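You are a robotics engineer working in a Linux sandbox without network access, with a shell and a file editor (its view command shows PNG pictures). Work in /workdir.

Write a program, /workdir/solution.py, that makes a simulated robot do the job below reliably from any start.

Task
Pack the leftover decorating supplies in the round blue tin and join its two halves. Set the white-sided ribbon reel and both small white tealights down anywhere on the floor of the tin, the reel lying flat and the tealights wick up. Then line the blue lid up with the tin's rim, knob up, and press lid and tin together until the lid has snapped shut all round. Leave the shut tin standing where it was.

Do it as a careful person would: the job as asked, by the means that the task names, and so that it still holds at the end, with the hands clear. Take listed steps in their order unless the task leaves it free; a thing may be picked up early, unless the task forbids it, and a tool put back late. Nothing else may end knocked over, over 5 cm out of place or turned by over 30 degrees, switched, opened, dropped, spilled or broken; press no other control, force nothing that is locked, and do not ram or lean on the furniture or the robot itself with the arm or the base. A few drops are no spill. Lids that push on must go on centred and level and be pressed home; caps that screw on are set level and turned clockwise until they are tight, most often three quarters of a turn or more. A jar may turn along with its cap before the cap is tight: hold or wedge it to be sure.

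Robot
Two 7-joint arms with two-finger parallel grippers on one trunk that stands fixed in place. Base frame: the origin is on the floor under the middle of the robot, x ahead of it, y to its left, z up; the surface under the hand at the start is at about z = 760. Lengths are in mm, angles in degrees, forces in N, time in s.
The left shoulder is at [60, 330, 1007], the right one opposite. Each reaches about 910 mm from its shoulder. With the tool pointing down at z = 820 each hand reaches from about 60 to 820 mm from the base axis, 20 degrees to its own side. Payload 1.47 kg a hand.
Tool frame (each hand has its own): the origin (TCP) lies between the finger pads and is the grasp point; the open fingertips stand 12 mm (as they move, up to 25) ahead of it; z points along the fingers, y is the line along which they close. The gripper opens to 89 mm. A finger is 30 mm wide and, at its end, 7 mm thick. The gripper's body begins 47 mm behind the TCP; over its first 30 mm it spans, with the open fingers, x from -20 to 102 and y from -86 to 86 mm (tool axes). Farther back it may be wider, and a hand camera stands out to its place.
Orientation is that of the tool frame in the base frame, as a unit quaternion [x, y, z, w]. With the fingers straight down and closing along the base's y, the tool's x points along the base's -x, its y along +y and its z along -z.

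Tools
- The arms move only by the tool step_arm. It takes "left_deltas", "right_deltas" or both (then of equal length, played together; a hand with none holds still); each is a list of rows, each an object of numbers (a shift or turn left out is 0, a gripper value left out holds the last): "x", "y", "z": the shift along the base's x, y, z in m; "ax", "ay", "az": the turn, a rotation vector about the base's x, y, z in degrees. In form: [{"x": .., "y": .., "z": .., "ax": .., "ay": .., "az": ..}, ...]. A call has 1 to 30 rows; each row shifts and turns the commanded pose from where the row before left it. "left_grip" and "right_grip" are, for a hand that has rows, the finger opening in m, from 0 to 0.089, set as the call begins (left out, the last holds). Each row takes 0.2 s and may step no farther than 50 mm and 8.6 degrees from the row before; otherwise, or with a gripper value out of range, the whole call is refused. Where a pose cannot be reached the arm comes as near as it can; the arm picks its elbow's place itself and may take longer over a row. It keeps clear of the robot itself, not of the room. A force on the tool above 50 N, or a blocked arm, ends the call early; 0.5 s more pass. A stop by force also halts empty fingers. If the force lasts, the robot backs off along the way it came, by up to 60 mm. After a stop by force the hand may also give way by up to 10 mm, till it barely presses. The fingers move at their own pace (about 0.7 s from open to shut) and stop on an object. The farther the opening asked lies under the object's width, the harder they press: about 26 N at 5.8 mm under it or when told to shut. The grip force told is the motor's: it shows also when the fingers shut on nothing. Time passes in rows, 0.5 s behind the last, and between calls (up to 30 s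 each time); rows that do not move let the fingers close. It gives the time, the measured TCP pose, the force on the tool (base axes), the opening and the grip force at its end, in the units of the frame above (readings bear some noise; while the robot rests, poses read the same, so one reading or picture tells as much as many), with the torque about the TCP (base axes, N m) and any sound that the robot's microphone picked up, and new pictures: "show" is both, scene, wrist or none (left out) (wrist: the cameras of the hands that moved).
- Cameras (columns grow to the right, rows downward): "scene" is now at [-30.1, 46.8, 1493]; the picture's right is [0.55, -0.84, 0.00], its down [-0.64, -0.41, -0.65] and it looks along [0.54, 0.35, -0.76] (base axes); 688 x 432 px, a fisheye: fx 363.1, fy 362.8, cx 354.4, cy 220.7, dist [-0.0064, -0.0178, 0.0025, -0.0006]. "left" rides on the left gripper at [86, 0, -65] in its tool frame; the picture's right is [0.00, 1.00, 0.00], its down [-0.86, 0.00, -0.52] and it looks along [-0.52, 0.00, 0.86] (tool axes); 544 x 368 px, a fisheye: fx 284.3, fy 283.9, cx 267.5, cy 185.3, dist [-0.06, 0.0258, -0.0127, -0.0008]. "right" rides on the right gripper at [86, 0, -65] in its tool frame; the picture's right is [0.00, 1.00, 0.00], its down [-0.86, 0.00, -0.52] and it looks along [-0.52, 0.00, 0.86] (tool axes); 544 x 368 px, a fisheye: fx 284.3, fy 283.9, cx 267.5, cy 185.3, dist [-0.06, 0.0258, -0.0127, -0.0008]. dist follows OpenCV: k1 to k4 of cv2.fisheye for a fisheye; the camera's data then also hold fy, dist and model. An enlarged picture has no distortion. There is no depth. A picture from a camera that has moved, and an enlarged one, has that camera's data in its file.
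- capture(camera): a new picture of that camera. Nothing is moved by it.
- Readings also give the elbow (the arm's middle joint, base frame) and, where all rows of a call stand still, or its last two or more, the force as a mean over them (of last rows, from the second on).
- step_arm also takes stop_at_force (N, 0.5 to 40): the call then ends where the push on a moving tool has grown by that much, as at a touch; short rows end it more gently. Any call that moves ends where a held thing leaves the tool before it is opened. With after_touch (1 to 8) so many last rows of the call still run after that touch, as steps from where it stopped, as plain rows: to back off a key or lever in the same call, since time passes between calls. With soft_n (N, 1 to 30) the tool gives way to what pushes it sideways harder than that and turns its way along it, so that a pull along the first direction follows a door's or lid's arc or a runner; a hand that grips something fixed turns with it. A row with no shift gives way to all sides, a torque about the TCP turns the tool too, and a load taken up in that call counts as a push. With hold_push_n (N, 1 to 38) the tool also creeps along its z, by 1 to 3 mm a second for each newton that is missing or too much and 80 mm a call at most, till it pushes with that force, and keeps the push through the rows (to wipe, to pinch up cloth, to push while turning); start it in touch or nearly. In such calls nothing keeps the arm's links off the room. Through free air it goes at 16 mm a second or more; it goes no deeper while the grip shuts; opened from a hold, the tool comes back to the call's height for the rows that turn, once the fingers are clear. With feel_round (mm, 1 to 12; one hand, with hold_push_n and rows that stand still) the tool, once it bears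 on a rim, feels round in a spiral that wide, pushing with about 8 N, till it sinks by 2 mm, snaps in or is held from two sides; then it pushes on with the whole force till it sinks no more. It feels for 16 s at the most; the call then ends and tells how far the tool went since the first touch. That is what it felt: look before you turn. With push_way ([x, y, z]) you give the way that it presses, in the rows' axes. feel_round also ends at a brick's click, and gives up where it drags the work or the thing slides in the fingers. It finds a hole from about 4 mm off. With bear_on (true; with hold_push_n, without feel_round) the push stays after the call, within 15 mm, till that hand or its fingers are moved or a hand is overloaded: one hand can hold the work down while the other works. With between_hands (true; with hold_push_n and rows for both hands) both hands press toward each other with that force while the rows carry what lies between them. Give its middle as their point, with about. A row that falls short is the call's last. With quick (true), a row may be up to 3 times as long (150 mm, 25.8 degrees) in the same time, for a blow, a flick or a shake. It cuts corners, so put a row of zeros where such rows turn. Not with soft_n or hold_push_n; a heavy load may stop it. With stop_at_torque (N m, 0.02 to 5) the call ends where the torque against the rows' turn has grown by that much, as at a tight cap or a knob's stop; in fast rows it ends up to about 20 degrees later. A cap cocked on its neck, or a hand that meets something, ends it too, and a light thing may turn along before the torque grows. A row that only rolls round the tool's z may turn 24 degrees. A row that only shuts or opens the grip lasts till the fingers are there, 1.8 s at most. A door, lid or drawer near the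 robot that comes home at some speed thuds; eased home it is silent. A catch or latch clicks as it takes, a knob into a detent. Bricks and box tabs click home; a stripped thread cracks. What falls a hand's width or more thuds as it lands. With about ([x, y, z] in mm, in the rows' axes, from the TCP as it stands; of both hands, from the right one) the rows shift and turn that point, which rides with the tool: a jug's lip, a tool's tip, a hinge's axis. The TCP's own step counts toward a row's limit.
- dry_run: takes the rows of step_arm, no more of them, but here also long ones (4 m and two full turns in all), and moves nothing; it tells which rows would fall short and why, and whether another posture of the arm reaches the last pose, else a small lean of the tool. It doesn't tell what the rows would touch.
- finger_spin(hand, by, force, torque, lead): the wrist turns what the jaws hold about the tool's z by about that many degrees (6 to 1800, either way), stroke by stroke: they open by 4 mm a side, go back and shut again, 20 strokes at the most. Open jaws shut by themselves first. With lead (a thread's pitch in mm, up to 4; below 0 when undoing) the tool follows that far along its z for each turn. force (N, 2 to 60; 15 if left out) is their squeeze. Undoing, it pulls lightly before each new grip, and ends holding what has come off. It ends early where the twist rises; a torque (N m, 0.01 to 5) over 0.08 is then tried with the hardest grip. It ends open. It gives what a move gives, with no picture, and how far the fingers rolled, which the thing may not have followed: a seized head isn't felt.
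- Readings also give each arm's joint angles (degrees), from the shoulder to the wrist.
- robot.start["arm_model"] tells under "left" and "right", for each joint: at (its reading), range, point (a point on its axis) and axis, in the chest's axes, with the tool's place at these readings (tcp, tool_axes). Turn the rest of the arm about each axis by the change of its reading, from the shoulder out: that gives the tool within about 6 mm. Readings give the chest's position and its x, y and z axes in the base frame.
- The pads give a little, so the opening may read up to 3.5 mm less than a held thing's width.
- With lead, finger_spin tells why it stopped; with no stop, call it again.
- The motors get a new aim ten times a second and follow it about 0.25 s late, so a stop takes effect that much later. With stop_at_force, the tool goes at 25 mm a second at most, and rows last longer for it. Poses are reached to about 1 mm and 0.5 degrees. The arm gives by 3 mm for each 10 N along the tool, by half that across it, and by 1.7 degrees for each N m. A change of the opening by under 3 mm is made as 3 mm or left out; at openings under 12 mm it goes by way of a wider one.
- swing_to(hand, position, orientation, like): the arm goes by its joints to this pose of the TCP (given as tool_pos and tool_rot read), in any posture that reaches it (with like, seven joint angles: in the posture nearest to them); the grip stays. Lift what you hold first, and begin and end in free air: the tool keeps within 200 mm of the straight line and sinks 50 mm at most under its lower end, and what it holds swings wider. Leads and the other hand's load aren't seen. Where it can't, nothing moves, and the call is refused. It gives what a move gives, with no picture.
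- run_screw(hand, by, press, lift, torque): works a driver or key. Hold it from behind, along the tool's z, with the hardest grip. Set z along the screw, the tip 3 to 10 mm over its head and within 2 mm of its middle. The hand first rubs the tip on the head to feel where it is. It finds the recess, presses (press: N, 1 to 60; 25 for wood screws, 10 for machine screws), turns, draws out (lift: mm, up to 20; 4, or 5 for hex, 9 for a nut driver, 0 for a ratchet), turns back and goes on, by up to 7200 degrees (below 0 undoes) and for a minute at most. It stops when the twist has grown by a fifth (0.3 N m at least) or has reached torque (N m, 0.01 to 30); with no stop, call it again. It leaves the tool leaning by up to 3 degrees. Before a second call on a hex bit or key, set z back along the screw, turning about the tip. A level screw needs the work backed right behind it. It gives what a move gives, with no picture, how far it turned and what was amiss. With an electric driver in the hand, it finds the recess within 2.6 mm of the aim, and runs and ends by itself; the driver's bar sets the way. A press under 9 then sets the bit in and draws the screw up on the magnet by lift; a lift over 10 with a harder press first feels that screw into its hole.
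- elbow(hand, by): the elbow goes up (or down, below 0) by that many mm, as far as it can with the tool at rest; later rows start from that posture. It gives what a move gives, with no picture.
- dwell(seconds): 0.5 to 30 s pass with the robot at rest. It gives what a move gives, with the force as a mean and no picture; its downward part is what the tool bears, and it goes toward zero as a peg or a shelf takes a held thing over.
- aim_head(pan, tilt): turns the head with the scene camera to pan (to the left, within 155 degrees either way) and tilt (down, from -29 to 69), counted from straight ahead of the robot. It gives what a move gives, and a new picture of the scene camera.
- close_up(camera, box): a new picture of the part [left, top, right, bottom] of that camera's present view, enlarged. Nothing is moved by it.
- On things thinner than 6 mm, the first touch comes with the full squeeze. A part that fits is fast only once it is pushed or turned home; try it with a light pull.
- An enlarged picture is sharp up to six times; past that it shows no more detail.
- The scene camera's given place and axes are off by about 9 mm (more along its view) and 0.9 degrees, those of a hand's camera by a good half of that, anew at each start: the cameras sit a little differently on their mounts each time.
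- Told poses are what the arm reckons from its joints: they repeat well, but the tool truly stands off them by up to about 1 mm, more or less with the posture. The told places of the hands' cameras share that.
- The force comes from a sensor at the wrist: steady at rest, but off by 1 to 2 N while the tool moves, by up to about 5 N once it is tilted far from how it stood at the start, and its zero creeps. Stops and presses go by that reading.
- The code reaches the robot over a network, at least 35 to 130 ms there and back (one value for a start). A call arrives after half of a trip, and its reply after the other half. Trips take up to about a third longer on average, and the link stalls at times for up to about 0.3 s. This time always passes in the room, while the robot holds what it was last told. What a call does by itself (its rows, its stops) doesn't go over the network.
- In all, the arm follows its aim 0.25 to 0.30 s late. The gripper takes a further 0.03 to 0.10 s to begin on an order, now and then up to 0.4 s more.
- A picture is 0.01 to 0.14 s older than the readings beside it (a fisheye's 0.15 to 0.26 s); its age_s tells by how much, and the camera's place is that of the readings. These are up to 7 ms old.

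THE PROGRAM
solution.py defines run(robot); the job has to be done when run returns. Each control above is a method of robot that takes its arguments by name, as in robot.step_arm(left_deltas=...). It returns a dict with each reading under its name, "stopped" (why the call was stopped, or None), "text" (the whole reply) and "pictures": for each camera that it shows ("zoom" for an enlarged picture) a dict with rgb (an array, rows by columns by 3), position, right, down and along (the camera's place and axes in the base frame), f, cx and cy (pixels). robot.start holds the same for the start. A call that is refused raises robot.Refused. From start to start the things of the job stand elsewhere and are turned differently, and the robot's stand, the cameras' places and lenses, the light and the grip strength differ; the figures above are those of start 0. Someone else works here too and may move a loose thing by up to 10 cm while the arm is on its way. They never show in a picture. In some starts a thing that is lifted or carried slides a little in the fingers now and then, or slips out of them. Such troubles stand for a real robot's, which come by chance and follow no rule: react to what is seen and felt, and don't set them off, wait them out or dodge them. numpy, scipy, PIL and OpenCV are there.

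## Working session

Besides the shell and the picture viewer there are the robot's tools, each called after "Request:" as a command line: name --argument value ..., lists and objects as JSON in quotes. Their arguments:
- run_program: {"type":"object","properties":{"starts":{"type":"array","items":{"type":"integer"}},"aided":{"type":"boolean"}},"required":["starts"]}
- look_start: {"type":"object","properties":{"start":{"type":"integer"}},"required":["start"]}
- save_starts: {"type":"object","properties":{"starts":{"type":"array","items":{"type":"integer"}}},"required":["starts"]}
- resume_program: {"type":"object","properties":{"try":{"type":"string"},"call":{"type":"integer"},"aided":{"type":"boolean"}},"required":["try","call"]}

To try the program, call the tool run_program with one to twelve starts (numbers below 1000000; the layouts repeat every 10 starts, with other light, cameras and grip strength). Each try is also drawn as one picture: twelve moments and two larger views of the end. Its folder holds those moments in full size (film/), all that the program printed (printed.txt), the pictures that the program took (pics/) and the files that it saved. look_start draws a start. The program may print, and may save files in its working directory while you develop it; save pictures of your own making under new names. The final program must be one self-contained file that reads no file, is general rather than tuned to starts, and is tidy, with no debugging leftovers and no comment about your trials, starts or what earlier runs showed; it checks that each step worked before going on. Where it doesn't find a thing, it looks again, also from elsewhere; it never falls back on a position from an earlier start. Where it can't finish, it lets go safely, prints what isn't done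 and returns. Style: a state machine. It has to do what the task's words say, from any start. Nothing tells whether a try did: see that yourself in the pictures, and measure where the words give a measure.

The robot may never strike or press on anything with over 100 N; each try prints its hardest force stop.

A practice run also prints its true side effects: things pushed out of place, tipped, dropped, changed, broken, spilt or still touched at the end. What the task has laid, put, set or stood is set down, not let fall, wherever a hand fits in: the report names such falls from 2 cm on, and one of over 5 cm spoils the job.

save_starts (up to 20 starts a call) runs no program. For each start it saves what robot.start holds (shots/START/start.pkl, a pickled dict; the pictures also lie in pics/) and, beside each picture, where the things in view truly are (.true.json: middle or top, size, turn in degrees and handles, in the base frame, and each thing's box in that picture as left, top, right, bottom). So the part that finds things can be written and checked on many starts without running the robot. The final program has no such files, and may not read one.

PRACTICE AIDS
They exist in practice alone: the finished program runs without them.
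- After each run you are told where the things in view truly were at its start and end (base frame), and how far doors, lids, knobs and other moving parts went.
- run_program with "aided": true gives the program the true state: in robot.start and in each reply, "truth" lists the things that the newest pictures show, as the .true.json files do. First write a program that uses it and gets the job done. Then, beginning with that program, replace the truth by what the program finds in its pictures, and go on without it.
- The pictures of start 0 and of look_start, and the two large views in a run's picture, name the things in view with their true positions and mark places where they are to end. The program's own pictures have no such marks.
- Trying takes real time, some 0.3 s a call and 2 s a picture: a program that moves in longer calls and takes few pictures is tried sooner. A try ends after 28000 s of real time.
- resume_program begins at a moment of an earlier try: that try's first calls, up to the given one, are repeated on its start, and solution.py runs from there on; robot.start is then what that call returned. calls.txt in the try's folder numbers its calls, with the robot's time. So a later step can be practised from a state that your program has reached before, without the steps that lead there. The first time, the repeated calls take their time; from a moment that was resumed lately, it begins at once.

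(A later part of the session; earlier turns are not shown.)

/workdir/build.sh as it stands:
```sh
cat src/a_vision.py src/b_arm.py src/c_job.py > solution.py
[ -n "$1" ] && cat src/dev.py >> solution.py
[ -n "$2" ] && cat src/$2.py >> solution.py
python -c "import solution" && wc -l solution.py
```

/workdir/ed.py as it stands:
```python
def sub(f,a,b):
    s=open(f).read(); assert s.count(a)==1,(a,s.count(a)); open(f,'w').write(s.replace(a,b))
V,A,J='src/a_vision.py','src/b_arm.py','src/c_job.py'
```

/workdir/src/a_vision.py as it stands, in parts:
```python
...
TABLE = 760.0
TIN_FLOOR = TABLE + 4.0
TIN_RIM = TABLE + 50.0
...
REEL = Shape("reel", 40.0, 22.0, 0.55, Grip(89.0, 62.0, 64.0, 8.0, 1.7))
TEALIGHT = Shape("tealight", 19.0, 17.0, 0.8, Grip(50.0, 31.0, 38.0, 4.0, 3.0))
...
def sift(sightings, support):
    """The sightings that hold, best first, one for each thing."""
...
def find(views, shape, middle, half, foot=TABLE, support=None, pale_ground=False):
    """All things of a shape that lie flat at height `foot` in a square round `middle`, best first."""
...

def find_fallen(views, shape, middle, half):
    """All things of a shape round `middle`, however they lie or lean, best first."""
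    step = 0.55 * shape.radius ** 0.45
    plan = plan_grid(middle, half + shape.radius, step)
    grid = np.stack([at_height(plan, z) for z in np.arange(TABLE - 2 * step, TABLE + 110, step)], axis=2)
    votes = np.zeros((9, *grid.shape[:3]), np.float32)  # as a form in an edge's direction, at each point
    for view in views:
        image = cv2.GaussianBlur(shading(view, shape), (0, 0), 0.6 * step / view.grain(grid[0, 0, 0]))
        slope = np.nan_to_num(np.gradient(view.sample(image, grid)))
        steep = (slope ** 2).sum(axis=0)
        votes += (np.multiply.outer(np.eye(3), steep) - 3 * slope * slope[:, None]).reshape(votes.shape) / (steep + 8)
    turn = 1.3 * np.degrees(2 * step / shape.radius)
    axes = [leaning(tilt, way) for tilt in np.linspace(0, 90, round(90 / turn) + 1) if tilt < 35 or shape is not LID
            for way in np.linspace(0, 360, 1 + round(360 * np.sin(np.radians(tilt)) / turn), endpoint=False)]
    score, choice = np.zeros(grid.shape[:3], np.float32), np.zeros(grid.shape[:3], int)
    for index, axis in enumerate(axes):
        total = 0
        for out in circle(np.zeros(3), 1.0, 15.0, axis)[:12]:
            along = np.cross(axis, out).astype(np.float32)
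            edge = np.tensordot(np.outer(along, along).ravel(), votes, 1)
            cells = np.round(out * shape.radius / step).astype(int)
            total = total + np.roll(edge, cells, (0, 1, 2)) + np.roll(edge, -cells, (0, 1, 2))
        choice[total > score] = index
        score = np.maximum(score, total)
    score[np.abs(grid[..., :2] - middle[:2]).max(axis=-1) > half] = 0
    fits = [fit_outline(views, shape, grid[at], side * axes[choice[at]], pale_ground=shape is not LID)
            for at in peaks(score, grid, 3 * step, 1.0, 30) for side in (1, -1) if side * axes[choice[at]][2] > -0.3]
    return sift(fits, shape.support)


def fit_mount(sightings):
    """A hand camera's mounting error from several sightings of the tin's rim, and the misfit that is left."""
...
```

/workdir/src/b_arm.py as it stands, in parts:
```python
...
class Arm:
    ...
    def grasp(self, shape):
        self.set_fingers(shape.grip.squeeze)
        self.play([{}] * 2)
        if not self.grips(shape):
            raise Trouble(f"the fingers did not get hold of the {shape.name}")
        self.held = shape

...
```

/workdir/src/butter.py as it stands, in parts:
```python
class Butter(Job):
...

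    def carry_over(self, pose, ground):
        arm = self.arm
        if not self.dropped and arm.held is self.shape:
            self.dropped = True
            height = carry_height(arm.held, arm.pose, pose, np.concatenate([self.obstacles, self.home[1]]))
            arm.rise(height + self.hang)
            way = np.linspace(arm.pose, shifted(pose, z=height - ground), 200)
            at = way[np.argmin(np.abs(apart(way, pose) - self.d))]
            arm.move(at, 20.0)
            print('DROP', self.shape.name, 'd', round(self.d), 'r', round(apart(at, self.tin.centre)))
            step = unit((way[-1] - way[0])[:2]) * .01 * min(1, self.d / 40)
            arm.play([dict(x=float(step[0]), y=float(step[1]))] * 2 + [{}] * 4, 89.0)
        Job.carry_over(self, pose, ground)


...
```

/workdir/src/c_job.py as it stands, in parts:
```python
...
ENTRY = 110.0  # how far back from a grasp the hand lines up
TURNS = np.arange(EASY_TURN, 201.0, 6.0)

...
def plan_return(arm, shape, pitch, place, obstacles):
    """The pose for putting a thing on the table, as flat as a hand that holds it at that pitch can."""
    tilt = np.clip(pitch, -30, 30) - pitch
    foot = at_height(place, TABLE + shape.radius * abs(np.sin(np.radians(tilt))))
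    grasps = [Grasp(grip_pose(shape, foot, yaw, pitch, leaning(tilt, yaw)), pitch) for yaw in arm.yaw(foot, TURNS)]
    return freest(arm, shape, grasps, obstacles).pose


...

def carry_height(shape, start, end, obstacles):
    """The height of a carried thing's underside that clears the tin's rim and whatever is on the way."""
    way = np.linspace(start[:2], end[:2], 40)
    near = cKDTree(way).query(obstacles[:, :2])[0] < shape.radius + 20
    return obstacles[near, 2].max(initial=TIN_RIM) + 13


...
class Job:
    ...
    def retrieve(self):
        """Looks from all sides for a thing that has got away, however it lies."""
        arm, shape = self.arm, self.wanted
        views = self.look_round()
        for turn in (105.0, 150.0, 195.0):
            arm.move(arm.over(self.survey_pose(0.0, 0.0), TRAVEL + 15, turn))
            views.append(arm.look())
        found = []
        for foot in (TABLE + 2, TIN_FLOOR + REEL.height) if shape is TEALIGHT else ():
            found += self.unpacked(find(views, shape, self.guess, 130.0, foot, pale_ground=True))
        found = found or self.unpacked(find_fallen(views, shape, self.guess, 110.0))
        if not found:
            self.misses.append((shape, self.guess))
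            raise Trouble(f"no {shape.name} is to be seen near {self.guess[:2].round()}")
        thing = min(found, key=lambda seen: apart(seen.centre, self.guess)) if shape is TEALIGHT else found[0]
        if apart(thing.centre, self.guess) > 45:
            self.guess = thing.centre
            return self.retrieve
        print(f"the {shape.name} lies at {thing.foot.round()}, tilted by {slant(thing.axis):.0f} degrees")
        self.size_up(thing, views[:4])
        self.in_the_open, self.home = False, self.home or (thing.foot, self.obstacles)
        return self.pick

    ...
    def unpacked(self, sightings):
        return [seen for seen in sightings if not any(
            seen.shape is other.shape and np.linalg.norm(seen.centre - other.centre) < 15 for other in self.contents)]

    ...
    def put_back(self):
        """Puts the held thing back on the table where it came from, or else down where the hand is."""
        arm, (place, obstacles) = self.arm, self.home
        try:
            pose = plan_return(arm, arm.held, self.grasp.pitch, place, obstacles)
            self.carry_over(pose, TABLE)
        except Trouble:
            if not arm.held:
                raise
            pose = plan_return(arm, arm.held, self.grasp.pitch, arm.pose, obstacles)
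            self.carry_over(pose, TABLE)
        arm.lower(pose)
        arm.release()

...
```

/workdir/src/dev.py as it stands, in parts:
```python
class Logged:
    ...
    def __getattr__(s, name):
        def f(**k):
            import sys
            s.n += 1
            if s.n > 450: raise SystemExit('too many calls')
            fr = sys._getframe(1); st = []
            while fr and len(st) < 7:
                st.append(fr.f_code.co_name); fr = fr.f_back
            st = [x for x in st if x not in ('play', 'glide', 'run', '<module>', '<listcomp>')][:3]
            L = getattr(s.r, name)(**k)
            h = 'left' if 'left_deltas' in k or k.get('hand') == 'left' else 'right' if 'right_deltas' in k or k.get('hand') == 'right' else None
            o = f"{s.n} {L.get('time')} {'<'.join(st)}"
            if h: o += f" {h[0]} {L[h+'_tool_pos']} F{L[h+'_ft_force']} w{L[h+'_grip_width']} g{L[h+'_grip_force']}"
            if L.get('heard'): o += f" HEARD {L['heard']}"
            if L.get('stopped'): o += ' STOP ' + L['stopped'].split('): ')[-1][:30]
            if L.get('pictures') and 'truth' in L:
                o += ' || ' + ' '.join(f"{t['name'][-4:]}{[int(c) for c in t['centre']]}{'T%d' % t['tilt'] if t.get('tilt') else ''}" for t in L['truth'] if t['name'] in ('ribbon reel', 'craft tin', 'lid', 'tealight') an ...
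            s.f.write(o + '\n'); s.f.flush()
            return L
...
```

View /workdir/v/a.png

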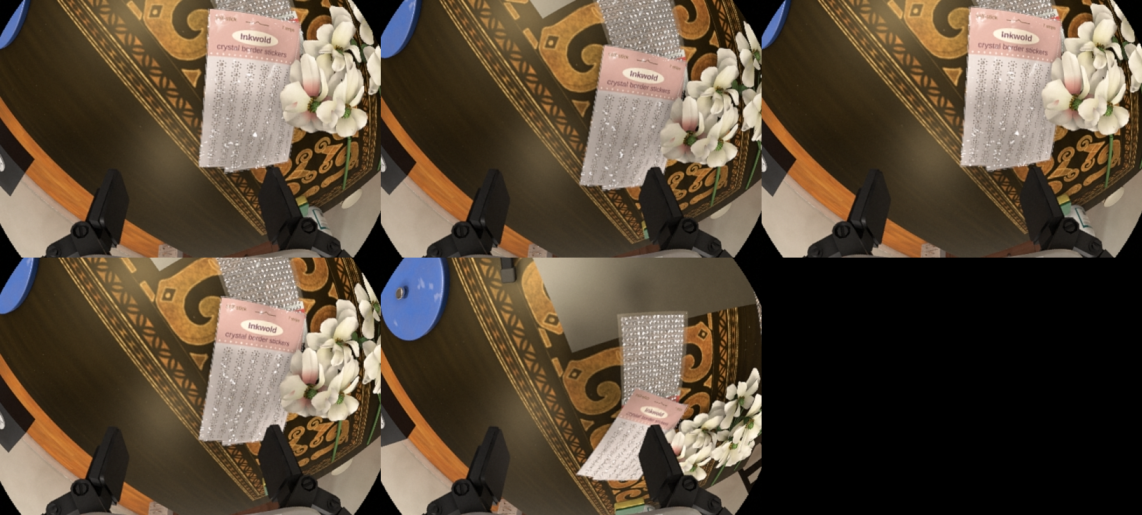

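```bash
cd /workdir && python - <<'EOF'
from ed import *
sub(V,'''def find_fallen(views, shape, middle, half):''','''def find_fallen(views, shape, middle, half, support):''')
sub(V,'''    return sift(fits, shape.support)


def fit_mount''','''    return sift(fits, support)


def fit_mount''')
sub(J,'''        found = []
        for foot in (TABLE + 2, TIN_FLOOR + REEL.height) if shape is TEALIGHT else ():
            found += self.unpacked(find(views, shape, self.guess, 130.0, foot, pale_ground=True))
        found = found or self.unpacked(find_fallen(views, shape, self.guess, 110.0))
''','''        found, support = [], shape.support
        if shape is TEALIGHT:  # its small outline is easily mimicked by clutter
            support = 0.89
            for foot in (TABLE + 2, TIN_FLOOR + REEL.height):
                found += self.unpacked(find(views, shape, self.guess, 130.0, foot, support, pale_ground=True))
        found = found or self.unpacked(find_fallen(views, shape, self.guess, 110.0, support))
''')
sub(J,'''def carry_height(shape, start, end, obstacles):
    """The height of a carried thing's underside that clears the tin's rim and whatever is on the way."""
    way = np.linspace(start[:2], end[:2], 40)
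    near = cKDTree(way).query(obstacles[:, :2])[0] < shape.radius + 20
    return obstacles[near, 2].max(initial=TIN_RIM) + 13
''','''def highest_on_way(shape, start, end, obstacles):
    """The height that a carried thing has to clear: that of the tin's rim or of whatever is on the way."""
    way = np.linspace(start[:2], end[:2], 40)
    near = cKDTree(way).query(obstacles[:, :2])[0] < shape.radius + 20
    return obstacles[near, 2].max(initial=TIN_RIM)
''')
sub(J,'''    def carry_over(self, pose, ground):''','''    def carry_over(self, pose, ground, margin=13.0):''')
sub(J,'''        height = carry_height(arm.held, arm.pose, pose, np.concatenate([self.obstacles, self.home[1]]))
''','''        height = highest_on_way(arm.held, arm.pose, pose, np.concatenate([self.obstacles, self.home[1]])) + margin
''')
sub(J,'''            pose = plan_return(arm, arm.held, self.grasp.pitch, place, obstacles)
            self.carry_over(pose, TABLE)
''','''            pose = plan_return(arm, arm.held, self.grasp.pitch, place, obstacles)
            self.carry_over(pose, TABLE, ASKEW)
''')
sub(J,'''            pose = plan_return(arm, arm.held, self.grasp.pitch, arm.pose, obstacles)
            self.carry_over(pose, TABLE)
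''','''            pose = plan_return(arm, arm.held, self.grasp.pitch, arm.pose, obstacles)
            self.carry_over(pose, TABLE, ASKEW)
''')
sub(J,'''TURNS = np.arange''','''ASKEW = 35.0  # the room left under a carried thing that may hang askew
TURNS = np.arange''')
s=open('src/butter.py').read()
s=s.replace("def carry_over(self, pose, ground):","def carry_over(self, pose, ground, margin=13.0):").replace("carry_height(arm.held, arm.pose, pose, np.concatenate([self.obstacles, self.home[1]]))","13 + highest_on_way(arm.held, arm.pose, pose, np.concatenate([self.obstacles, self.home[1]]))").replace("Job.carry_over(self, pose, ground)","Job.carry_over(self, pose, ground, margin)")
open('src/butter.py','w').write(s)
EOF
sed -i 's/s.n > 450/s.n > 600/' src/dev.py; sh build.sh dev
```

```text
1081 solution.py
```

Request:
run_program --starts '[30,31,32,33,34,35,36,37,38,39]' --aided true

```text
start 30: the program ran to its end; ended at 308 s after 179 calls; force stops 0; side effects: none; picture: runs/026_start30/film.png
truly, at the start (base frame, mm): ribbon reel middle [361.0, 430.0, 771.0], turned 94.0 degrees; craft tin top [495.0, 60.0, 764.0], turned -82.0 degrees; tealight middle [534.0, 462.0, 768.0], turned -170.0 degrees; tealight middle [598.0, -88.0, 768.0], turned -87.0 degrees; craft tin middle [495.0, 60.0, 785.0], turned -82.0 degrees; lid middle [460.0, -140.0, 777.0], turned -90.0 degrees; tripod leg middle [621.0, -59.0, 786.0], turned to -0.0 degrees (shut 0.0, open 62.0); table tripod middle [664.0, -116.0, 827.0], turned 8.0 degrees; tripod leg middle [637.0, -182.0, 786.0], turned to -0.0 degrees (shut 0.0, open 62.0); tripod leg middle [736.0, -106.0, 786.0], turned to -0.0 degrees (shut 0.0, open 62.0); polishing cloth middle [678.0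, 483.0, 761.0], its own corners [[571.0, 580.0, 761.0], [579.0, 382.0, 761.0], [778.0, 390.0, 761.0], [770.0, 587.0, 761.0]], 100% lying open; tall vase middle [794.0, 97.0, 873.0], turned -90.0 degrees
truly, at the end (base frame, mm): ribbon reel middle [522.0, 59.0, 775.0], turned 43.0 degrees; craft tin top [494.0, 58.0, 764.0], turned -82.0 degrees; tealight middle [464.0, 32.0, 772.0], turned -170.0 degrees; tealight middle [464.0, 95.0, 772.0], turned 13.0 degrees; craft tin middle [494.0, 58.0, 785.0], turned -82.0 degrees; polishing cloth middle [678.0, 483.0, 761.0], its own corners [[571.0, 580.0, 761.0], [579.0, 382.0, 761.0], [778.0, 390.0, 761.0], [770.0, 587.0, 761.0]], 100% lying open; lid middle [494.0, 58.0, 813.0], turned -73.0 degrees; tripod leg middle [637.0, -182.0, 786.0], turned to -0.0 degrees (shut 0.0, open 62.0); border sticker pack middle [681.0, -559.0, 765.0], turned -126.0 degrees
truly, parts that move: tripod leg turns from 0 (shut) to 62 (open) degrees: -0 at the start, -0 to -0 on the way, -0 at the end; tripod leg turns from 0 (shut) to 62 (open) degrees: -0 at the start, -0 to -0 on the way, -0 at the end; tripod leg turns from 0 (shut) to 62 (open) degrees: -0 at the start, -0 to -0 on the way, -0 at the end; tripod leg turns from 0 (shut) to 62 (open) degrees: -0 at the start, -0 to -0 on the way, -0 at the end
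took the reel at [361. 430.]
set the reel down at [522.  60.]
took the tealight at [534. 461.]
set the tealight down at [463.  33.]
took the tealight at [599. -89.]
set the tealight down at [464.  96.]
took the lid at [ 461. -141.]
Done: the reel and both tealights are in the tin, and its lid has snapped shut.

start 31: the program ran to its end; ended at 374 s after 206 calls; force stops 0; side effects: none; picture: runs/026_start31/film.png
truly, at the start (base frame, mm): ribbon reel middle [332.0, 281.0, 771.0], turned -90.0 degrees; craft tin top [456.0, 97.0, 764.0], turned 1.0 degrees; tealight middle [516.0, 331.0, 768.0], turned -102.0 degrees; tealight middle [585.0, -82.0, 768.0], turned 106.0 degrees; craft tin middle [456.0, 97.0, 785.0], turned 1.0 degrees; lid middle [460.0, -140.0, 777.0], turned -90.0 degrees; tripod leg middle [621.0, -59.0, 786.0], turned to -0.0 degrees (shut 0.0, open 62.0); table tripod middle [664.0, -116.0, 827.0], turned 8.0 degrees; tripod leg middle [637.0, -182.0, 786.0], turned to -0.0 degrees (shut 0.0, open 62.0); tripod leg middle [736.0, -106.0, 786.0], turned to -0.0 degrees (shut 0.0, open 62.0); polishing cloth middle [678.0, 483.0, 761.0], its own corners [[571.0, 580.0, 761.0], [579.0, 382.0, 761.0], [778.0, 390.0, 761.0], [770.0, 587.0, 761.0]], 100% lying open; tall vase middle [794.0, 97.0, 873.0], turned -90.0 degrees; medium vase middle [829.0, 188.0, 856.0], turned -90.0 degrees
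truly, at the end (base frame, mm): ribbon reel middle [483.0, 96.0, 775.0], turned -123.0 degrees; craft tin top [455.0, 96.0, 764.0], turned 1.0 degrees; tealight middle [423.0, 69.0, 772.0], turned -84.0 degrees; tealight middle [418.0, 128.0, 772.0], turned -147.0 degrees; craft tin middle [455.0, 96.0, 785.0], turned 1.0 degrees; lid middle [455.0, 96.0, 813.0], turned -68.0 degrees; polishing cloth middle [678.0, 483.0, 761.0], its own corners [[571.0, 580.0, 761.0], [579.0, 382.0, 761.0], [778.0, 390.0, 761.0], [770.0, 587.0, 761.0]], 100% lying open; tripod leg middle [637.0, -182.0, 786.0], turned to -0.0 degrees (shut 0.0, open 62.0); border sticker pack middle [681.0, -559.0, 765.0], turned -126.0 degrees
truly, parts that move: tripod leg turns from 0 (shut) to 62 (open) degrees: -0 at the start, -0 to -0 on the way, -0 at the end; tripod leg turns from 0 (shut) to 62 (open) degrees: -0 at the start, -0 to -0 on the way, -0 at the end; tripod leg turns from 0 (shut) to 62 (open) degrees: -0 at the start, -0 to -0 on the way, -0 at the end; tripod leg turns from 0 (shut) to 62 (open) degrees: -0 at the start, -0 to -0 on the way, -0 at the end
the reel is no longer to be seen at [331. 281.]
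the reel lies at [350. 352. 760.], tilted by 0 degrees
took the reel at [350. 352.]
set the reel down at [483.  98.]
took the tealight at [515. 331.]
set the tealight down at [424.  71.]
took the tealight at [584. -82.]
set the tealight down at [419. 129.]
took the lid at [ 459. -139.]
Done: the reel and both tealights are in the tin, and its lid has snapped shut.

start 32: the program ran to its end; ended at 633 s after 357 calls; force stops 0; side effects: none; picture: runs/026_start32/film.png
truly, at the start (base frame, mm): ribbon reel middle [539.0, 423.0, 771.0], turned -90.0 degrees; craft tin top [494.0, 95.0, 764.0], turned -111.0 degrees; tealight middle [456.0, 243.0, 768.0], turned 81.0 degrees; tealight middle [649.0, -117.0, 768.0], turned -101.0 degrees; craft tin middle [494.0, 95.0, 785.0], turned -111.0 degrees; lid middle [510.0, -140.0, 777.0], turned -90.0 degrees; tripod leg middle [671.0, -59.0, 786.0], turned to -0.0 degrees (shut 0.0, open 62.0); table tripod middle [714.0, -116.0, 827.0], turned 8.0 degrees; tripod leg middle [687.0, -182.0, 786.0], turned to -0.0 degrees (shut 0.0, open 62.0)
truly, at the end (base frame, mm): ribbon reel middle [520.0, 94.0, 775.0], turned -142.0 degrees; craft tin top [493.0, 94.0, 764.0], turned -111.0 degrees; tealight middle [454.0, 107.0, 772.0], turned 60.0 degrees; tealight middle [465.0, 44.0, 772.0], turned 141.0 degrees; craft tin middle [493.0, 94.0, 785.0], turned -111.0 degrees; lid middle [493.0, 94.0, 813.0], turned -76.0 degrees
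truly, parts that move: tripod leg turns from 0 (shut) to 62 (open) degrees: -0 at the start, -0 to -0 on the way, -0 at the end; tripod leg turns from 0 (shut) to 62 (open) degrees: -0 at the start, -0 to -0 on the way, -0 at the end; tripod leg turns from 0 (shut) to 62 (open) degrees: -0 at the start, -0 to -0 on the way, -0 at the end; tripod leg turns from 0 (shut) to 62 (open) degrees: -0 at the start, -0 to -0 on the way, -0 at the end
took the reel at [539. 423.]
set_down: the reel slipped out of the fingers
the reel lies at [540. 423. 760.], tilted by 0 degrees
took the reel at [540. 423.]
set the reel down at [521.  95.]
took the tealight at [ 647. -118.]
set the tealight down at [467.  48.]
took the tealight at [455. 243.]
set the tealight down at [454. 109.]
took the lid at [ 509. -141.]
line_up: the lid has shifted in the fingers
took the lid at [ 509. -144.]
line_up: the lid slipped out of the fingers
the lid lies at [ 510. -147.  760.], tilted by 1 degrees
took the lid at [ 510. -147.]
line_up: the lid has shifted in the fingers
took the lid at [ 509. -144.]
line_up: the lid slipped out of the fingers
the lid lies at [ 510. -141.  759.], tilted by 1 degrees
took the lid at [ 510. -141.]
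line_up: the lid slipped out of the fingers
the lid lies at [ 509. -145.  760.], tilted by 0 degrees
took the lid at [ 509. -145.]
Done: the reel and both tealights are in the tin, and its lid has snapped shut.

start 33: the program ran to its end; ended at 443 s after 253 calls; force stops 0; side effects: none; picture: runs/026_start33/film.png
truly, at the start (base frame, mm): ribbon reel middle [402.0, 129.0, 771.0], turned 175.0 degrees; craft tin top [540.0, -20.0, 764.0], turned -90.0 degrees; tealight middle [601.0, 122.0, 768.0], turned -94.0 degrees; tealight middle [682.0, -61.0, 768.0], turned -7.0 degrees; craft tin middle [540.0, -20.0, 785.0], turned -90.0 degrees; table tripod middle [714.0, -216.0, 827.0], turned 8.0 degrees; tripod leg middle [687.0, -282.0, 786.0], turned to -0.0 degrees (shut 0.0, open 62.0); lid middle [510.0, -240.0, 777.0], turned -90.0 degrees; tripod leg middle [671.0, -159.0, 786.0], turned to -0.0 degrees (shut 0.0, open 62.0); tripod leg middle [786.0, -206.0, 786.0], turned to -0.0 degrees (shut 0.0, open 62.0); tall vase middle [844.0, -3.0, 873.0], turned -90.0 degrees; rhinestone pack middle [817.0, -530.0, 762.0], turned -101.0 degrees
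truly, at the end (base frame, mm): ribbon reel middle [565.0, -22.0, 775.0], turned 170.0 degrees; craft tin top [538.0, -21.0, 764.0], turned -90.0 degrees; tealight middle [499.0, -36.0, 772.0], turned -73.0 degrees; tealight middle [514.0, 18.0, 772.0], turned -84.0 degrees; craft tin middle [538.0, -21.0, 785.0], turned -90.0 degrees; tripod leg middle [687.0, -282.0, 786.0], turned to -0.0 degrees (shut 0.0, open 62.0)
truly, parts that move: tripod leg turns from 0 (shut) to 62 (open) degrees: -0 at the start, -0 to -0 on the way, -0 at the end; tripod leg turns from 0 (shut) to 62 (open) degrees: -0 at the start, -0 to -0 on the way, -0 at the end; tripod leg turns from 0 (shut) to 62 (open) degrees: -0 at the start, -0 to -0 on the way, -0 at the end; tripod leg turns from 0 (shut) to 62 (open) degrees: -0 at the start, -0 to -0 on the way, -0 at the end
took the reel at [402. 129.]
set the reel down at [567. -20.]
took the tealight at [600. 122.]
set the tealight down at [500. -35.]
the tealight is no longer to be seen at [681. -60.]
the tealight lies at [658.  27. 758.], tilted by 2 degrees
took the tealight at [658.  27.]
set the tealight down at [516.  21.]
took the lid at [ 510. -239.]
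line_up: the lid has shifted in the fingers
took the lid at [ 510. -238.]
Done: the reel and both tealights are in the tin, and its lid has snapped shut.

start 34: the program ran to its end; ended at 313 s after 181 calls; force stops 0; side effects: none; picture: runs/026_start34/film.png
truly, at the start (base frame, mm): ribbon reel middle [441.0, 322.0, 771.0], turned 176.0 degrees; craft tin top [563.0, 24.0, 764.0], turned 63.0 degrees; tealight middle [600.0, 249.0, 768.0], turned 177.0 degrees; tealight middle [728.0, 36.0, 768.0], turned -86.0 degrees; craft tin middle [563.0, 24.0, 785.0], turned 63.0 degrees; lid middle [560.0, -190.0, 777.0], turned -90.0 degrees; tripod leg middle [721.0, -109.0, 786.0], turned to -0.0 degrees (shut 0.0, open 62.0); table tripod middle [764.0, -166.0, 827.0], turned 8.0 degrees; tripod leg middle [737.0, -232.0, 786.0], turned to -0.0 degrees (shut 0.0, open 62.0); polishing cloth middle [778.0, 433.0, 761.0], its own corners [[671.0, 530.0, 761.0], [679.0, 332.0, 761.0], [878.0, 340.0, 761.0], [870.0, 537.0, 761.0]], 100% lying open
truly, at the end (base frame, mm): ribbon reel middle [588.0, 22.0, 775.0], turned 148.0 degrees; craft tin top [561.0, 22.0, 764.0], turned 63.0 degrees; tealight middle [528.0, -5.0, 772.0], turned -158.0 degrees; tealight middle [529.0, 60.0, 772.0], turned 48.0 degrees; craft tin middle [561.0, 22.0, 785.0], turned 63.0 degrees
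truly, parts that move: tripod leg turns from 0 (shut) to 62 (open) degrees: -0 at the start, -0 to -0 on the way, -0 at the end; tripod leg turns from 0 (shut) to 62 (open) degrees: -0 at the start, -0 to -0 on the way, -0 at the end; tripod leg turns from 0 (shut) to 62 (open) degrees: -0 at the start, -0 to -0 on the way, -0 at the end; tripod leg turns from 0 (shut) to 62 (open) degrees: -0 at the start, -0 to -0 on the way, -0 at the end
took the reel at [441. 322.]
set the reel down at [590.  24.]
took the tealight at [599. 248.]
set the tealight down at [531.  -3.]
took the tealight at [726.  36.]
set the tealight down at [532.  60.]
took the lid at [ 559. -192.]
Done: the reel and both tealights are in the tin, and its lid has snapped shut.

start 35: the program ran to its end; ended at 617 s after 357 calls; force stops 0; side effects: none; picture: runs/026_start35/film.png
truly, at the start (base frame, mm): ribbon reel middle [496.0, 182.0, 771.0], turned 92.0 degrees; craft tin top [449.0, -17.0, 764.0], turned 37.0 degrees; tealight middle [372.0, 259.0, 768.0], turned 13.0 degrees; tealight middle [636.0, 69.0, 768.0], turned -10.0 degrees; craft tin middle [449.0, -17.0, 785.0], turned 37.0 degrees; lid middle [510.0, -240.0, 777.0], turned -90.0 degrees; tripod leg middle [671.0, -159.0, 786.0], turned to -0.0 degrees (shut 0.0, open 62.0); table tripod middle [714.0, -216.0, 827.0], turned 8.0 degrees; tripod leg middle [687.0, -282.0, 786.0], turned to -0.0 degrees (shut 0.0, open 62.0); polishing cloth middle [728.0, 383.0, 761.0], its own corners [[621.0, 480.0, 761.0], [629.0, 282.0, 761.0], [828.0, 290.0, 761.0], [820.0, 487.0, 761.0]], 100% lying open; tripod leg middle [786.0, -206.0, 786.0], turned to -0.0 degrees (shut 0.0, open 62.0)
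truly, at the end (base frame, mm): ribbon reel middle [424.0, -4.0, 775.0], turned 72.0 degrees; craft tin top [448.0, -18.0, 764.0], turned 38.0 degrees; tealight middle [490.0, -10.0, 772.0], turned 43.0 degrees; tealight middle [430.0, -68.0, 772.0], turned 65.0 degrees; craft tin middle [448.0, -18.0, 785.0], turned 38.0 degrees; tripod leg middle [687.0, -282.0, 786.0], turned to -0.0 degrees (shut 0.0, open 62.0)
truly, parts that move: tripod leg turns from 0 (shut) to 62 (open) degrees: -0 at the start, -0 to -0 on the way, -0 at the end; tripod leg turns from 0 (shut) to 62 (open) degrees: -0 at the start, -0 to -0 on the way, -0 at the end; tripod leg turns from 0 (shut) to 62 (open) degrees: -0 at the start, -0 to -0 on the way, -0 at the end; tripod leg turns from 0 (shut) to 62 (open) degrees: -0 at the start, -0 to -0 on the way, -0 at the end
took the reel at [496. 182.]
set the reel down at [426.  -3.]
took the tealight at [371. 258.]
set_down: the tealight slipped out of the fingers
the tealight lies at [363. 245. 758.], tilted by 0 degrees
pick: the fingers did not get hold of the tealight
retrieve: no tealight is to be seen near [449. -17.]
the tealight lies at [395. 171. 758.], tilted by 1 degrees
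took the tealight at [395. 171.]
set the tealight down at [491. -10.]
took the tealight at [636.  69.]
set the tealight down at [431. -68.]
took the lid at [ 509. -238.]
the lid stopped 3.9 mm over its seat
the lid stopped 6.6 mm over its seat
the lid stopped 7.9 mm over its seat
line_up: the lid does not go onto the rim
took the lid at [ 510. -237.]
line_up: the lid has shifted in the fingers
took the lid at [ 511. -237.]
the lid stopped 12.3 mm over its seat
Done: the reel and both tealights are in the tin, and its lid has snapped shut.

start 36: the program ran to its end; ended at 327 s after 179 calls; force stops 0; side effects: none; picture: runs/026_start36/film.png
truly, at the start (base frame, mm): ribbon reel middle [466.0, 245.0, 771.0], turned -90.0 degrees; craft tin top [462.0, -18.0, 764.0], turned 36.0 degrees; tealight middle [571.0, 232.0, 768.0], turned -15.0 degrees; tealight middle [645.0, -249.0, 768.0], turned -164.0 degrees; craft tin middle [462.0, -18.0, 785.0], turned 36.0 degrees; lid middle [510.0, -240.0, 777.0], turned -90.0 degrees; tripod leg middle [671.0, -159.0, 786.0], turned to -0.0 degrees (shut 0.0, open 62.0); table tripod middle [714.0, -216.0, 827.0], turned 8.0 degrees; tripod leg middle [687.0, -282.0, 786.0], turned to -0.0 degrees (shut 0.0, open 62.0); tripod leg middle [786.0, -206.0, 786.0], turned to -0.0 degrees (shut 0.0, open 62.0)
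truly, at the end (base frame, mm): ribbon reel middle [437.0, -5.0, 775.0], turned -121.0 degrees; craft tin top [461.0, -19.0, 764.0], turned 36.0 degrees; tealight middle [475.0, -58.0, 772.0], turned 87.0 degrees; tealight middle [507.0, -11.0, 772.0], turned -146.0 degrees; craft tin middle [461.0, -19.0, 785.0], turned 36.0 degrees; tripod leg middle [687.0, -282.0, 786.0], turned to -0.0 degrees (shut 0.0, open 62.0)
truly, parts that move: tripod leg turns from 0 (shut) to 62 (open) degrees: -0 at the start, -0 to -0 on the way, -0 at the end; tripod leg turns from 0 (shut) to 62 (open) degrees: -0 at the start, -0 to -0 on the way, -0 at the end; tripod leg turns from 0 (shut) to 62 (open) degrees: -0 at the start, -0 to -0 on the way, -0 at the end; tripod leg turns from 0 (shut) to 62 (open) degrees: -0 at the start, -0 to -0 on the way, -0 at the end
took the reel at [466. 245.]
set the reel down at [438.  -4.]
took the tealight at [ 645. -249.]
set the tealight down at [509. -10.]
took the tealight at [570. 232.]
set the tealight down at [477. -57.]
took the lid at [ 511. -240.]
Done: the reel and both tealights are in the tin, and its lid has snapped shut.

start 37: the program ran to its end; ended at 361 s after 205 calls; force stops 0; side effects: none; picture: runs/026_start37/film.png
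truly, at the start (base frame, mm): ribbon reel middle [485.0, 347.0, 771.0], turned -173.0 degrees; craft tin top [508.0, 22.0, 764.0], turned 2.0 degrees; tealight middle [599.0, 220.0, 768.0], turned -88.0 degrees; tealight middle [670.0, -50.0, 768.0], turned -90.0 degrees; craft tin middle [508.0, 22.0, 785.0], turned 2.0 degrees; lid middle [510.0, -190.0, 777.0], turned -90.0 degrees; tripod leg middle [671.0, -109.0, 786.0], turned to -0.0 degrees (shut 0.0, open 62.0); table tripod middle [714.0, -166.0, 827.0], turned 8.0 degrees; tripod leg middle [687.0, -232.0, 786.0], turned to -0.0 degrees (shut 0.0, open 62.0); tripod leg middle [786.0, -156.0, 786.0], turned to -0.0 degrees (shut 0.0, open 62.0)
truly, at the end (base frame, mm): ribbon reel middle [533.0, 21.0, 775.0], turned 150.0 degrees; craft tin top [506.0, 22.0, 764.0], turned 2.0 degrees; tealight middle [470.0, 1.0, 772.0], turned -76.0 degrees; tealight middle [485.0, 64.0, 772.0], turned -3.0 degrees; craft tin middle [506.0, 22.0, 785.0], turned 2.0 degrees
truly, parts that move: tripod leg turns from 0 (shut) to 62 (open) degrees: -0 at the start, -0 to -0 on the way, -0 at the end; tripod leg turns from 0 (shut) to 62 (open) degrees: -0 at the start, -0 to -0 on the way, -0 at the end; tripod leg turns from 0 (shut) to 62 (open) degrees: -0 at the start, -0 to -0 on the way, -0 at the end; tripod leg turns from 0 (shut) to 62 (open) degrees: -0 at the start, -0 to -0 on the way, -0 at the end
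took the reel at [486. 347.]
set_down: the reel slipped out of the fingers
the reel lies at [490. 319. 759.], tilted by 0 degrees
took the reel at [490. 319.]
set the reel down at [536.  22.]
took the tealight at [598. 219.]
set the tealight down at [472.   1.]
took the tealight at [669. -51.]
set the tealight down at [485.  63.]
took the lid at [ 510. -191.]
Done: the reel and both tealights are in the tin, and its lid has snapped shut.

start 38: the program ran to its end; ended at 417 s after 231 calls; force stops 0; side effects: none; picture: runs/026_start38/film.png
truly, at the start (base frame, mm): ribbon reel middle [500.0, 359.0, 771.0], turned -87.0 degrees; craft tin top [486.0, 11.0, 764.0], turned -89.0 degrees; tealight middle [546.0, 259.0, 768.0], turned 81.0 degrees; tealight middle [700.0, -269.0, 768.0], turned -91.0 degrees; craft tin middle [486.0, 11.0, 785.0], turned -89.0 degrees; lid middle [560.0, -240.0, 777.0], turned -90.0 degrees; tripod leg middle [721.0, -159.0, 786.0], turned to -0.0 degrees (shut 0.0, open 62.0); table tripod middle [764.0, -216.0, 827.0], turned 8.0 degrees; tripod leg middle [737.0, -282.0, 786.0], turned to -0.0 degrees (shut 0.0, open 62.0); tripod leg middle [836.0, -206.0, 786.0], turned to -0.0 degrees (shut 0.0, open 62.0)
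truly, at the end (base frame, mm): ribbon reel middle [512.0, 17.0, 775.0], turned -107.0 degrees; craft tin top [485.0, 9.0, 764.0], turned -89.0 degrees; tealight middle [445.0, 24.0, 772.0], turned 48.0 degrees; craft tin middle [485.0, 9.0, 785.0], turned -89.0 degrees
truly, parts that move: tripod leg turns from 0 (shut) to 62 (open) degrees: -0 at the start, -0 to -0 on the way, -0 at the end; tripod leg turns from 0 (shut) to 62 (open) degrees: -0 at the start, -0 to -0 on the way, -0 at the end; tripod leg turns from 0 (shut) to 62 (open) degrees: -0 at the start, -0 to -0 on the way, -0 at the end; tripod leg turns from 0 (shut) to 62 (open) degrees: -0 at the start, -0 to -0 on the way, -0 at the end
the reel is no longer to be seen at [499. 359.]
the reel lies at [453. 439. 759.], tilted by 0 degrees
took the reel at [453. 439.]
set the reel down at [512.  20.]
took the tealight at [544. 259.]
set the tealight down at [447.  26.]
took the tealight at [ 699. -271.]
set the tealight down at [477. -42.]
took the lid at [ 559. -241.]
line_up: the lid slipped out of the fingers
the lid lies at [ 559. -241.  760.], tilted by 0 degrees
took the lid at [ 559. -241.]
Done: the reel and both tealights are in the tin, and its lid has snapped shut.

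start 39: the program ran to its end; ended at 316 s after 177 calls; force stops 0; side effects: none; picture: runs/026_start39/film.png
truly, at the start (base frame, mm): ribbon reel middle [359.0, 168.0, 771.0], turned 91.0 degrees; craft tin top [412.0, -18.0, 764.0], turned 106.0 degrees; tealight middle [475.0, 298.0, 768.0], turned 169.0 degrees; tealight middle [599.0, 79.0, 768.0], turned 12.0 degrees; craft tin middle [412.0, -18.0, 785.0], turned 106.0 degrees; lid middle [460.0, -240.0, 777.0], turned -90.0 degrees; tripod leg middle [621.0, -159.0, 786.0], turned to -0.0 degrees (shut 0.0, open 62.0); table tripod middle [664.0, -216.0, 827.0], turned 8.0 degrees; tripod leg middle [637.0, -282.0, 786.0], turned to -0.0 degrees (shut 0.0, open 62.0); polishing cloth middle [678.0, 383.0, 761.0], its own corners [[571.0, 480.0, 761.0], [579.0, 282.0, 761.0], [778.0, 290.0, 761.0], [770.0, 487.0, 761.0]], 100% lying open; tripod leg middle [736.0, -206.0, 786.0], turned to -0.0 degrees (shut 0.0, open 62.0); tall vase middle [794.0, -3.0, 873.0], turned -90.0 degrees
truly, at the end (base frame, mm): ribbon reel middle [390.0, -3.0, 775.0], turned 76.0 degrees; craft tin top [410.0, -20.0, 764.0], turned 106.0 degrees; tealight middle [454.0, -20.0, 772.0], turned 153.0 degrees; tealight middle [417.0, -60.0, 772.0], turned 113.0 degrees; craft tin middle [410.0, -20.0, 785.0], turned 106.0 degrees; tripod leg middle [637.0, -282.0, 786.0], turned to -0.0 degrees (shut 0.0, open 62.0); polishing cloth middle [678.0, 383.0, 761.0], its own corners [[571.0, 480.0, 761.0], [579.0, 282.0, 761.0], [778.0, 290.0, 761.0], [770.0, 487.0, 761.0]], 100% lying open; table tripod middle [664.0, -216.0, 827.0], turned 8.0 degrees; tripod leg middle [621.0, -159.0, 786.0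], turned to -0.0 degrees (shut 0.0, open 62.0)
truly, parts that move: tripod leg turns from 0 (shut) to 62 (open) degrees: -0 at the start, -0 to -0 on the way, -0 at the end; tripod leg turns from 0 (shut) to 62 (open) degrees: -0 at the start, -0 to -0 on the way, -0 at the end; tripod leg turns from 0 (shut) to 62 (open) degrees: -0 at the start, -0 to -0 on the way, -0 at the end; tripod leg turns from 0 (shut) to 62 (open) degrees: -0 at the start, -0 to -0 on the way, -0 at the end
took the reel at [360. 168.]
set the reel down at [392.  -1.]
took the tealight at [475. 298.]
set the tealight down at [454. -18.]
took the tealight at [599.  79.]
set the tealight down at [420. -59.]
took the lid at [ 460. -240.]
Done: the reel and both tealights are in the tin, and its lid has snapped shut.
```

```bash
cd /workdir; grep "line_up\|press\|check\|put_back" runs/026_start35/log.txt | sed 's/||.* tin/|| tin/' | cut -c1-170 | grep -v "release<"
```

```text
238 419.4 rise<carry_over<line_up r [509.5, -239.4, 869.3] F[0.2, -0.1, -1.3] w19.9 g27.8
239 422.4 move<carry_over<line_up r [449.8, -15.4, 869.7] F[0.3, -0.2, -0.9] w20.3 g28.1
240 423.2 move<line_up r [449.7, -15.6, 867.1] F[0.1, 0.2, -1.3] w20.3 g27.8
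241 424.1 look<line_up<_run_code r [449.7, -15.7, 867.2] F[0.1, 0.1, -1.3] w20.3 g27.4 || tin[449, -17, 785] lid[450, -15, 835]T1
242 425.2 move<line_up r [451.2, -17.9, 860.1] F[0.2, 0.1, -1.3] w20.3 g28.0
243 426.0 move<line_up r [450.8, -17.7, 860.1] F[-0.1, 0.1, -1.0] w20.3 g28.0
244 429.8 feel<line_up r [449.6, -17.3, 847.1] F[-0.9, -0.1, -0.3] w20.3 g27.6 STOP the force on the tool changed 
245 431.0 move<line_up r [451.8, -17.6, 867.2] F[0.3, -0.2, -1.4] w20.3 g27.3
246 431.9 look<line_up<_run_code r [451.6, -17.5, 866.8] F[0.2, -0.1, -1.4] w20.3 g28.3 || tin[450, -17, 785] lid[452, -17, 834]T1
247 432.9 move<line_up r [451.7, -16.0, 860.5] F[0.2, 0.1, -1.3] w20.3 g27.9
248 433.8 move<line_up r [451.7, -17.2, 860.6] F[0.2, 0.0, -1.1] w20.3 g27.9
249 434.6 move<line_up r [451.6, -17.0, 860.1] F[0.1, 0.1, -1.2] w20.3 g27.5
250 437.7 feel<line_up r [451.0, -16.9, 849.8] F[-1.0, -0.7, 0.5] w20.3 g27.8 STOP the force on the tool changed 
251 438.7 move<line_up r [451.9, -16.2, 867.3] F[0.3, 0.1, -1.3] w20.3 g27.6
252 439.6 look<line_up<_run_code r [451.9, -16.1, 866.9] F[0.3, 0.1, -1.4] w20.3 g27.8 || tin[450, -17, 785] lid[452, -16, 834]T2
253 440.6 move<line_up r [451.2, -17.1, 860.2] F[0.3, 0.0, -1.4] w20.3 g27.9
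254 441.4 move<line_up r [451.2, -16.1, 860.3] F[-0.3, 0.2, -0.9] w20.3 g28.0
255 444.4 feel<line_up r [451.9, -16.0, 851.1] F[-0.2, -0.2, -0.4] w20.3 g27.7 STOP the force on the tool changed 
256 445.6 rise<carry_over<put_back r [451.4, -16.0, 891.7] F[0.2, 0.1, -1.4] w20.3 g27.6
257 449.4 move<carry_over<put_back r [509.4, -236.9, 890.0] F[0.2, 0.0, -1.2] w20.3 g27.6
258 450.3 move<carry_over<put_back r [509.3, -239.4, 890.9] F[0.2, 0.2, -1.1] w20.3 g27.9
259 455.5 feel<lower<put_back r [509.0, -239.2, 817.6] F[0.0, 0.0, -0.9] w20.3 g27.9
260 457.5 feel<lower<put_back r [509.9, -239.1, 811.0] F[-0.3, -0.1, 0.0] w20.3 g27.6 STOP the force on the tool changed 
296 514.8 rise<carry_over<line_up r [509.9, -237.8, 869.7] F[0.2, 0.1, -1.2] w19.9 g28.3
297 517.8 move<carry_over<line_up r [450.2, -15.5, 869.1] F[0.4, -0.4, -1.3] w19.9 g28.0
298 518.6 move<line_up r [448.9, -15.9, 867.0] F[0.0, 0.0, -1.1] w19.9 g27.9
299 519.5 look<line_up<_run_code r [448.9, -16.0, 867.1] F[0.1, 0.1, -1.2] w19.9 g28.1 || tin[450, -17, 785] lid[450, -17, 835]T5
300 520.6 rise<carry_over<put_back r [449.0, -15.9, 891.1] F[0.2, -0.3, -1.4] w19.9 g27.6
301 523.6 move<carry_over<put_back r [510.4, -237.9, 891.8] F[0.1, -0.2, -1.3] w19.9 g28.3
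302 528.4 feel<lower<put_back r [510.8, -237.7, 815.6] F[0.0, -0.1, -0.7] w19.9 g28.0 STOP the force on the tool changed 
338 584.8 rise<carry_over<line_up r [511.6, -237.9, 869.3] F[0.2, -0.1, -1.2] w19.9 g28.0
339 587.8 move<carry_over<line_up r [448.0, -14.5, 869.2] F[0.2, -0.1, -1.2] w19.9 g27.4
340 588.7 move<line_up r [448.1, -14.8, 868.1] F[0.2, 0.0, -1.1] w19.9 g27.7
341 589.5 look<line_up<_run_code r [448.2, -14.8, 868.2] F[0.2, -0.2, -1.1] w19.9 g27.8 || tin[450, -17, 785] lid[448, -15, 838]
342 590.6 move<line_up r [448.0, -14.9, 860.2] F[0.3, -0.2, -1.2] w19.9 g27.8
343 592.7 feel<line_up r [448.1, -15.1, 855.7] F[0.3, -0.4, 0.0] w19.9 g28.7 STOP the force on the tool changed 
344 593.7 move<line_up r [447.4, -15.3, 867.4] F[0.3, -0.2, -1.3] w19.9 g27.6
345 594.6 look<line_up<_run_code r [447.6, -15.2, 867.5] F[0.3, -0.2, -1.3] w19.9 g27.6 || tin[450, -17, 785] lid[447, -16, 838]T1
346 595.6 move<line_up r [448.6, -15.4, 860.8] F[0.2, -0.2, -1.2] w19.9 g28.3
347 596.5 move<line_up r [447.9, -15.2, 860.2] F[0.2, -0.3, -1.2] w19.9 g28.1
348 600.5 feel<line_up r [448.8, -16.2, 845.3] F[1.6, -1.1, -0.2] w19.9 g27.9 STOP the force on the tool changed 
349 604.2 press<_run_code<_run_module_as_main r [449.6, -16.1, 842.1] F[-1.1, -2.0, 20.9] w19.9 g27.8 HEARD snap
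350 606.8 press<_run_code<_run_module_as_main r [447.2, -18.0, 841.2] F[1.8, 0.6, 2.7] w19.9 g28.4
353 611.2 rise<press r [446.8, -19.9, 877.5] F[0.2, -0.2, -0.3] w45.2 g0.1
354 612.5 move<check r [448.1, -13.4, 879.8] F[0.2, -0.2, -0.3] w88.3 g0.2
355 613.4 look<check<_run_code r [448.0, -13.5, 879.9] F[0.3, -0.3, -0.3] w88.3 g0.1 || tin[448, -18, 785] lid[448, -18, 813]
```

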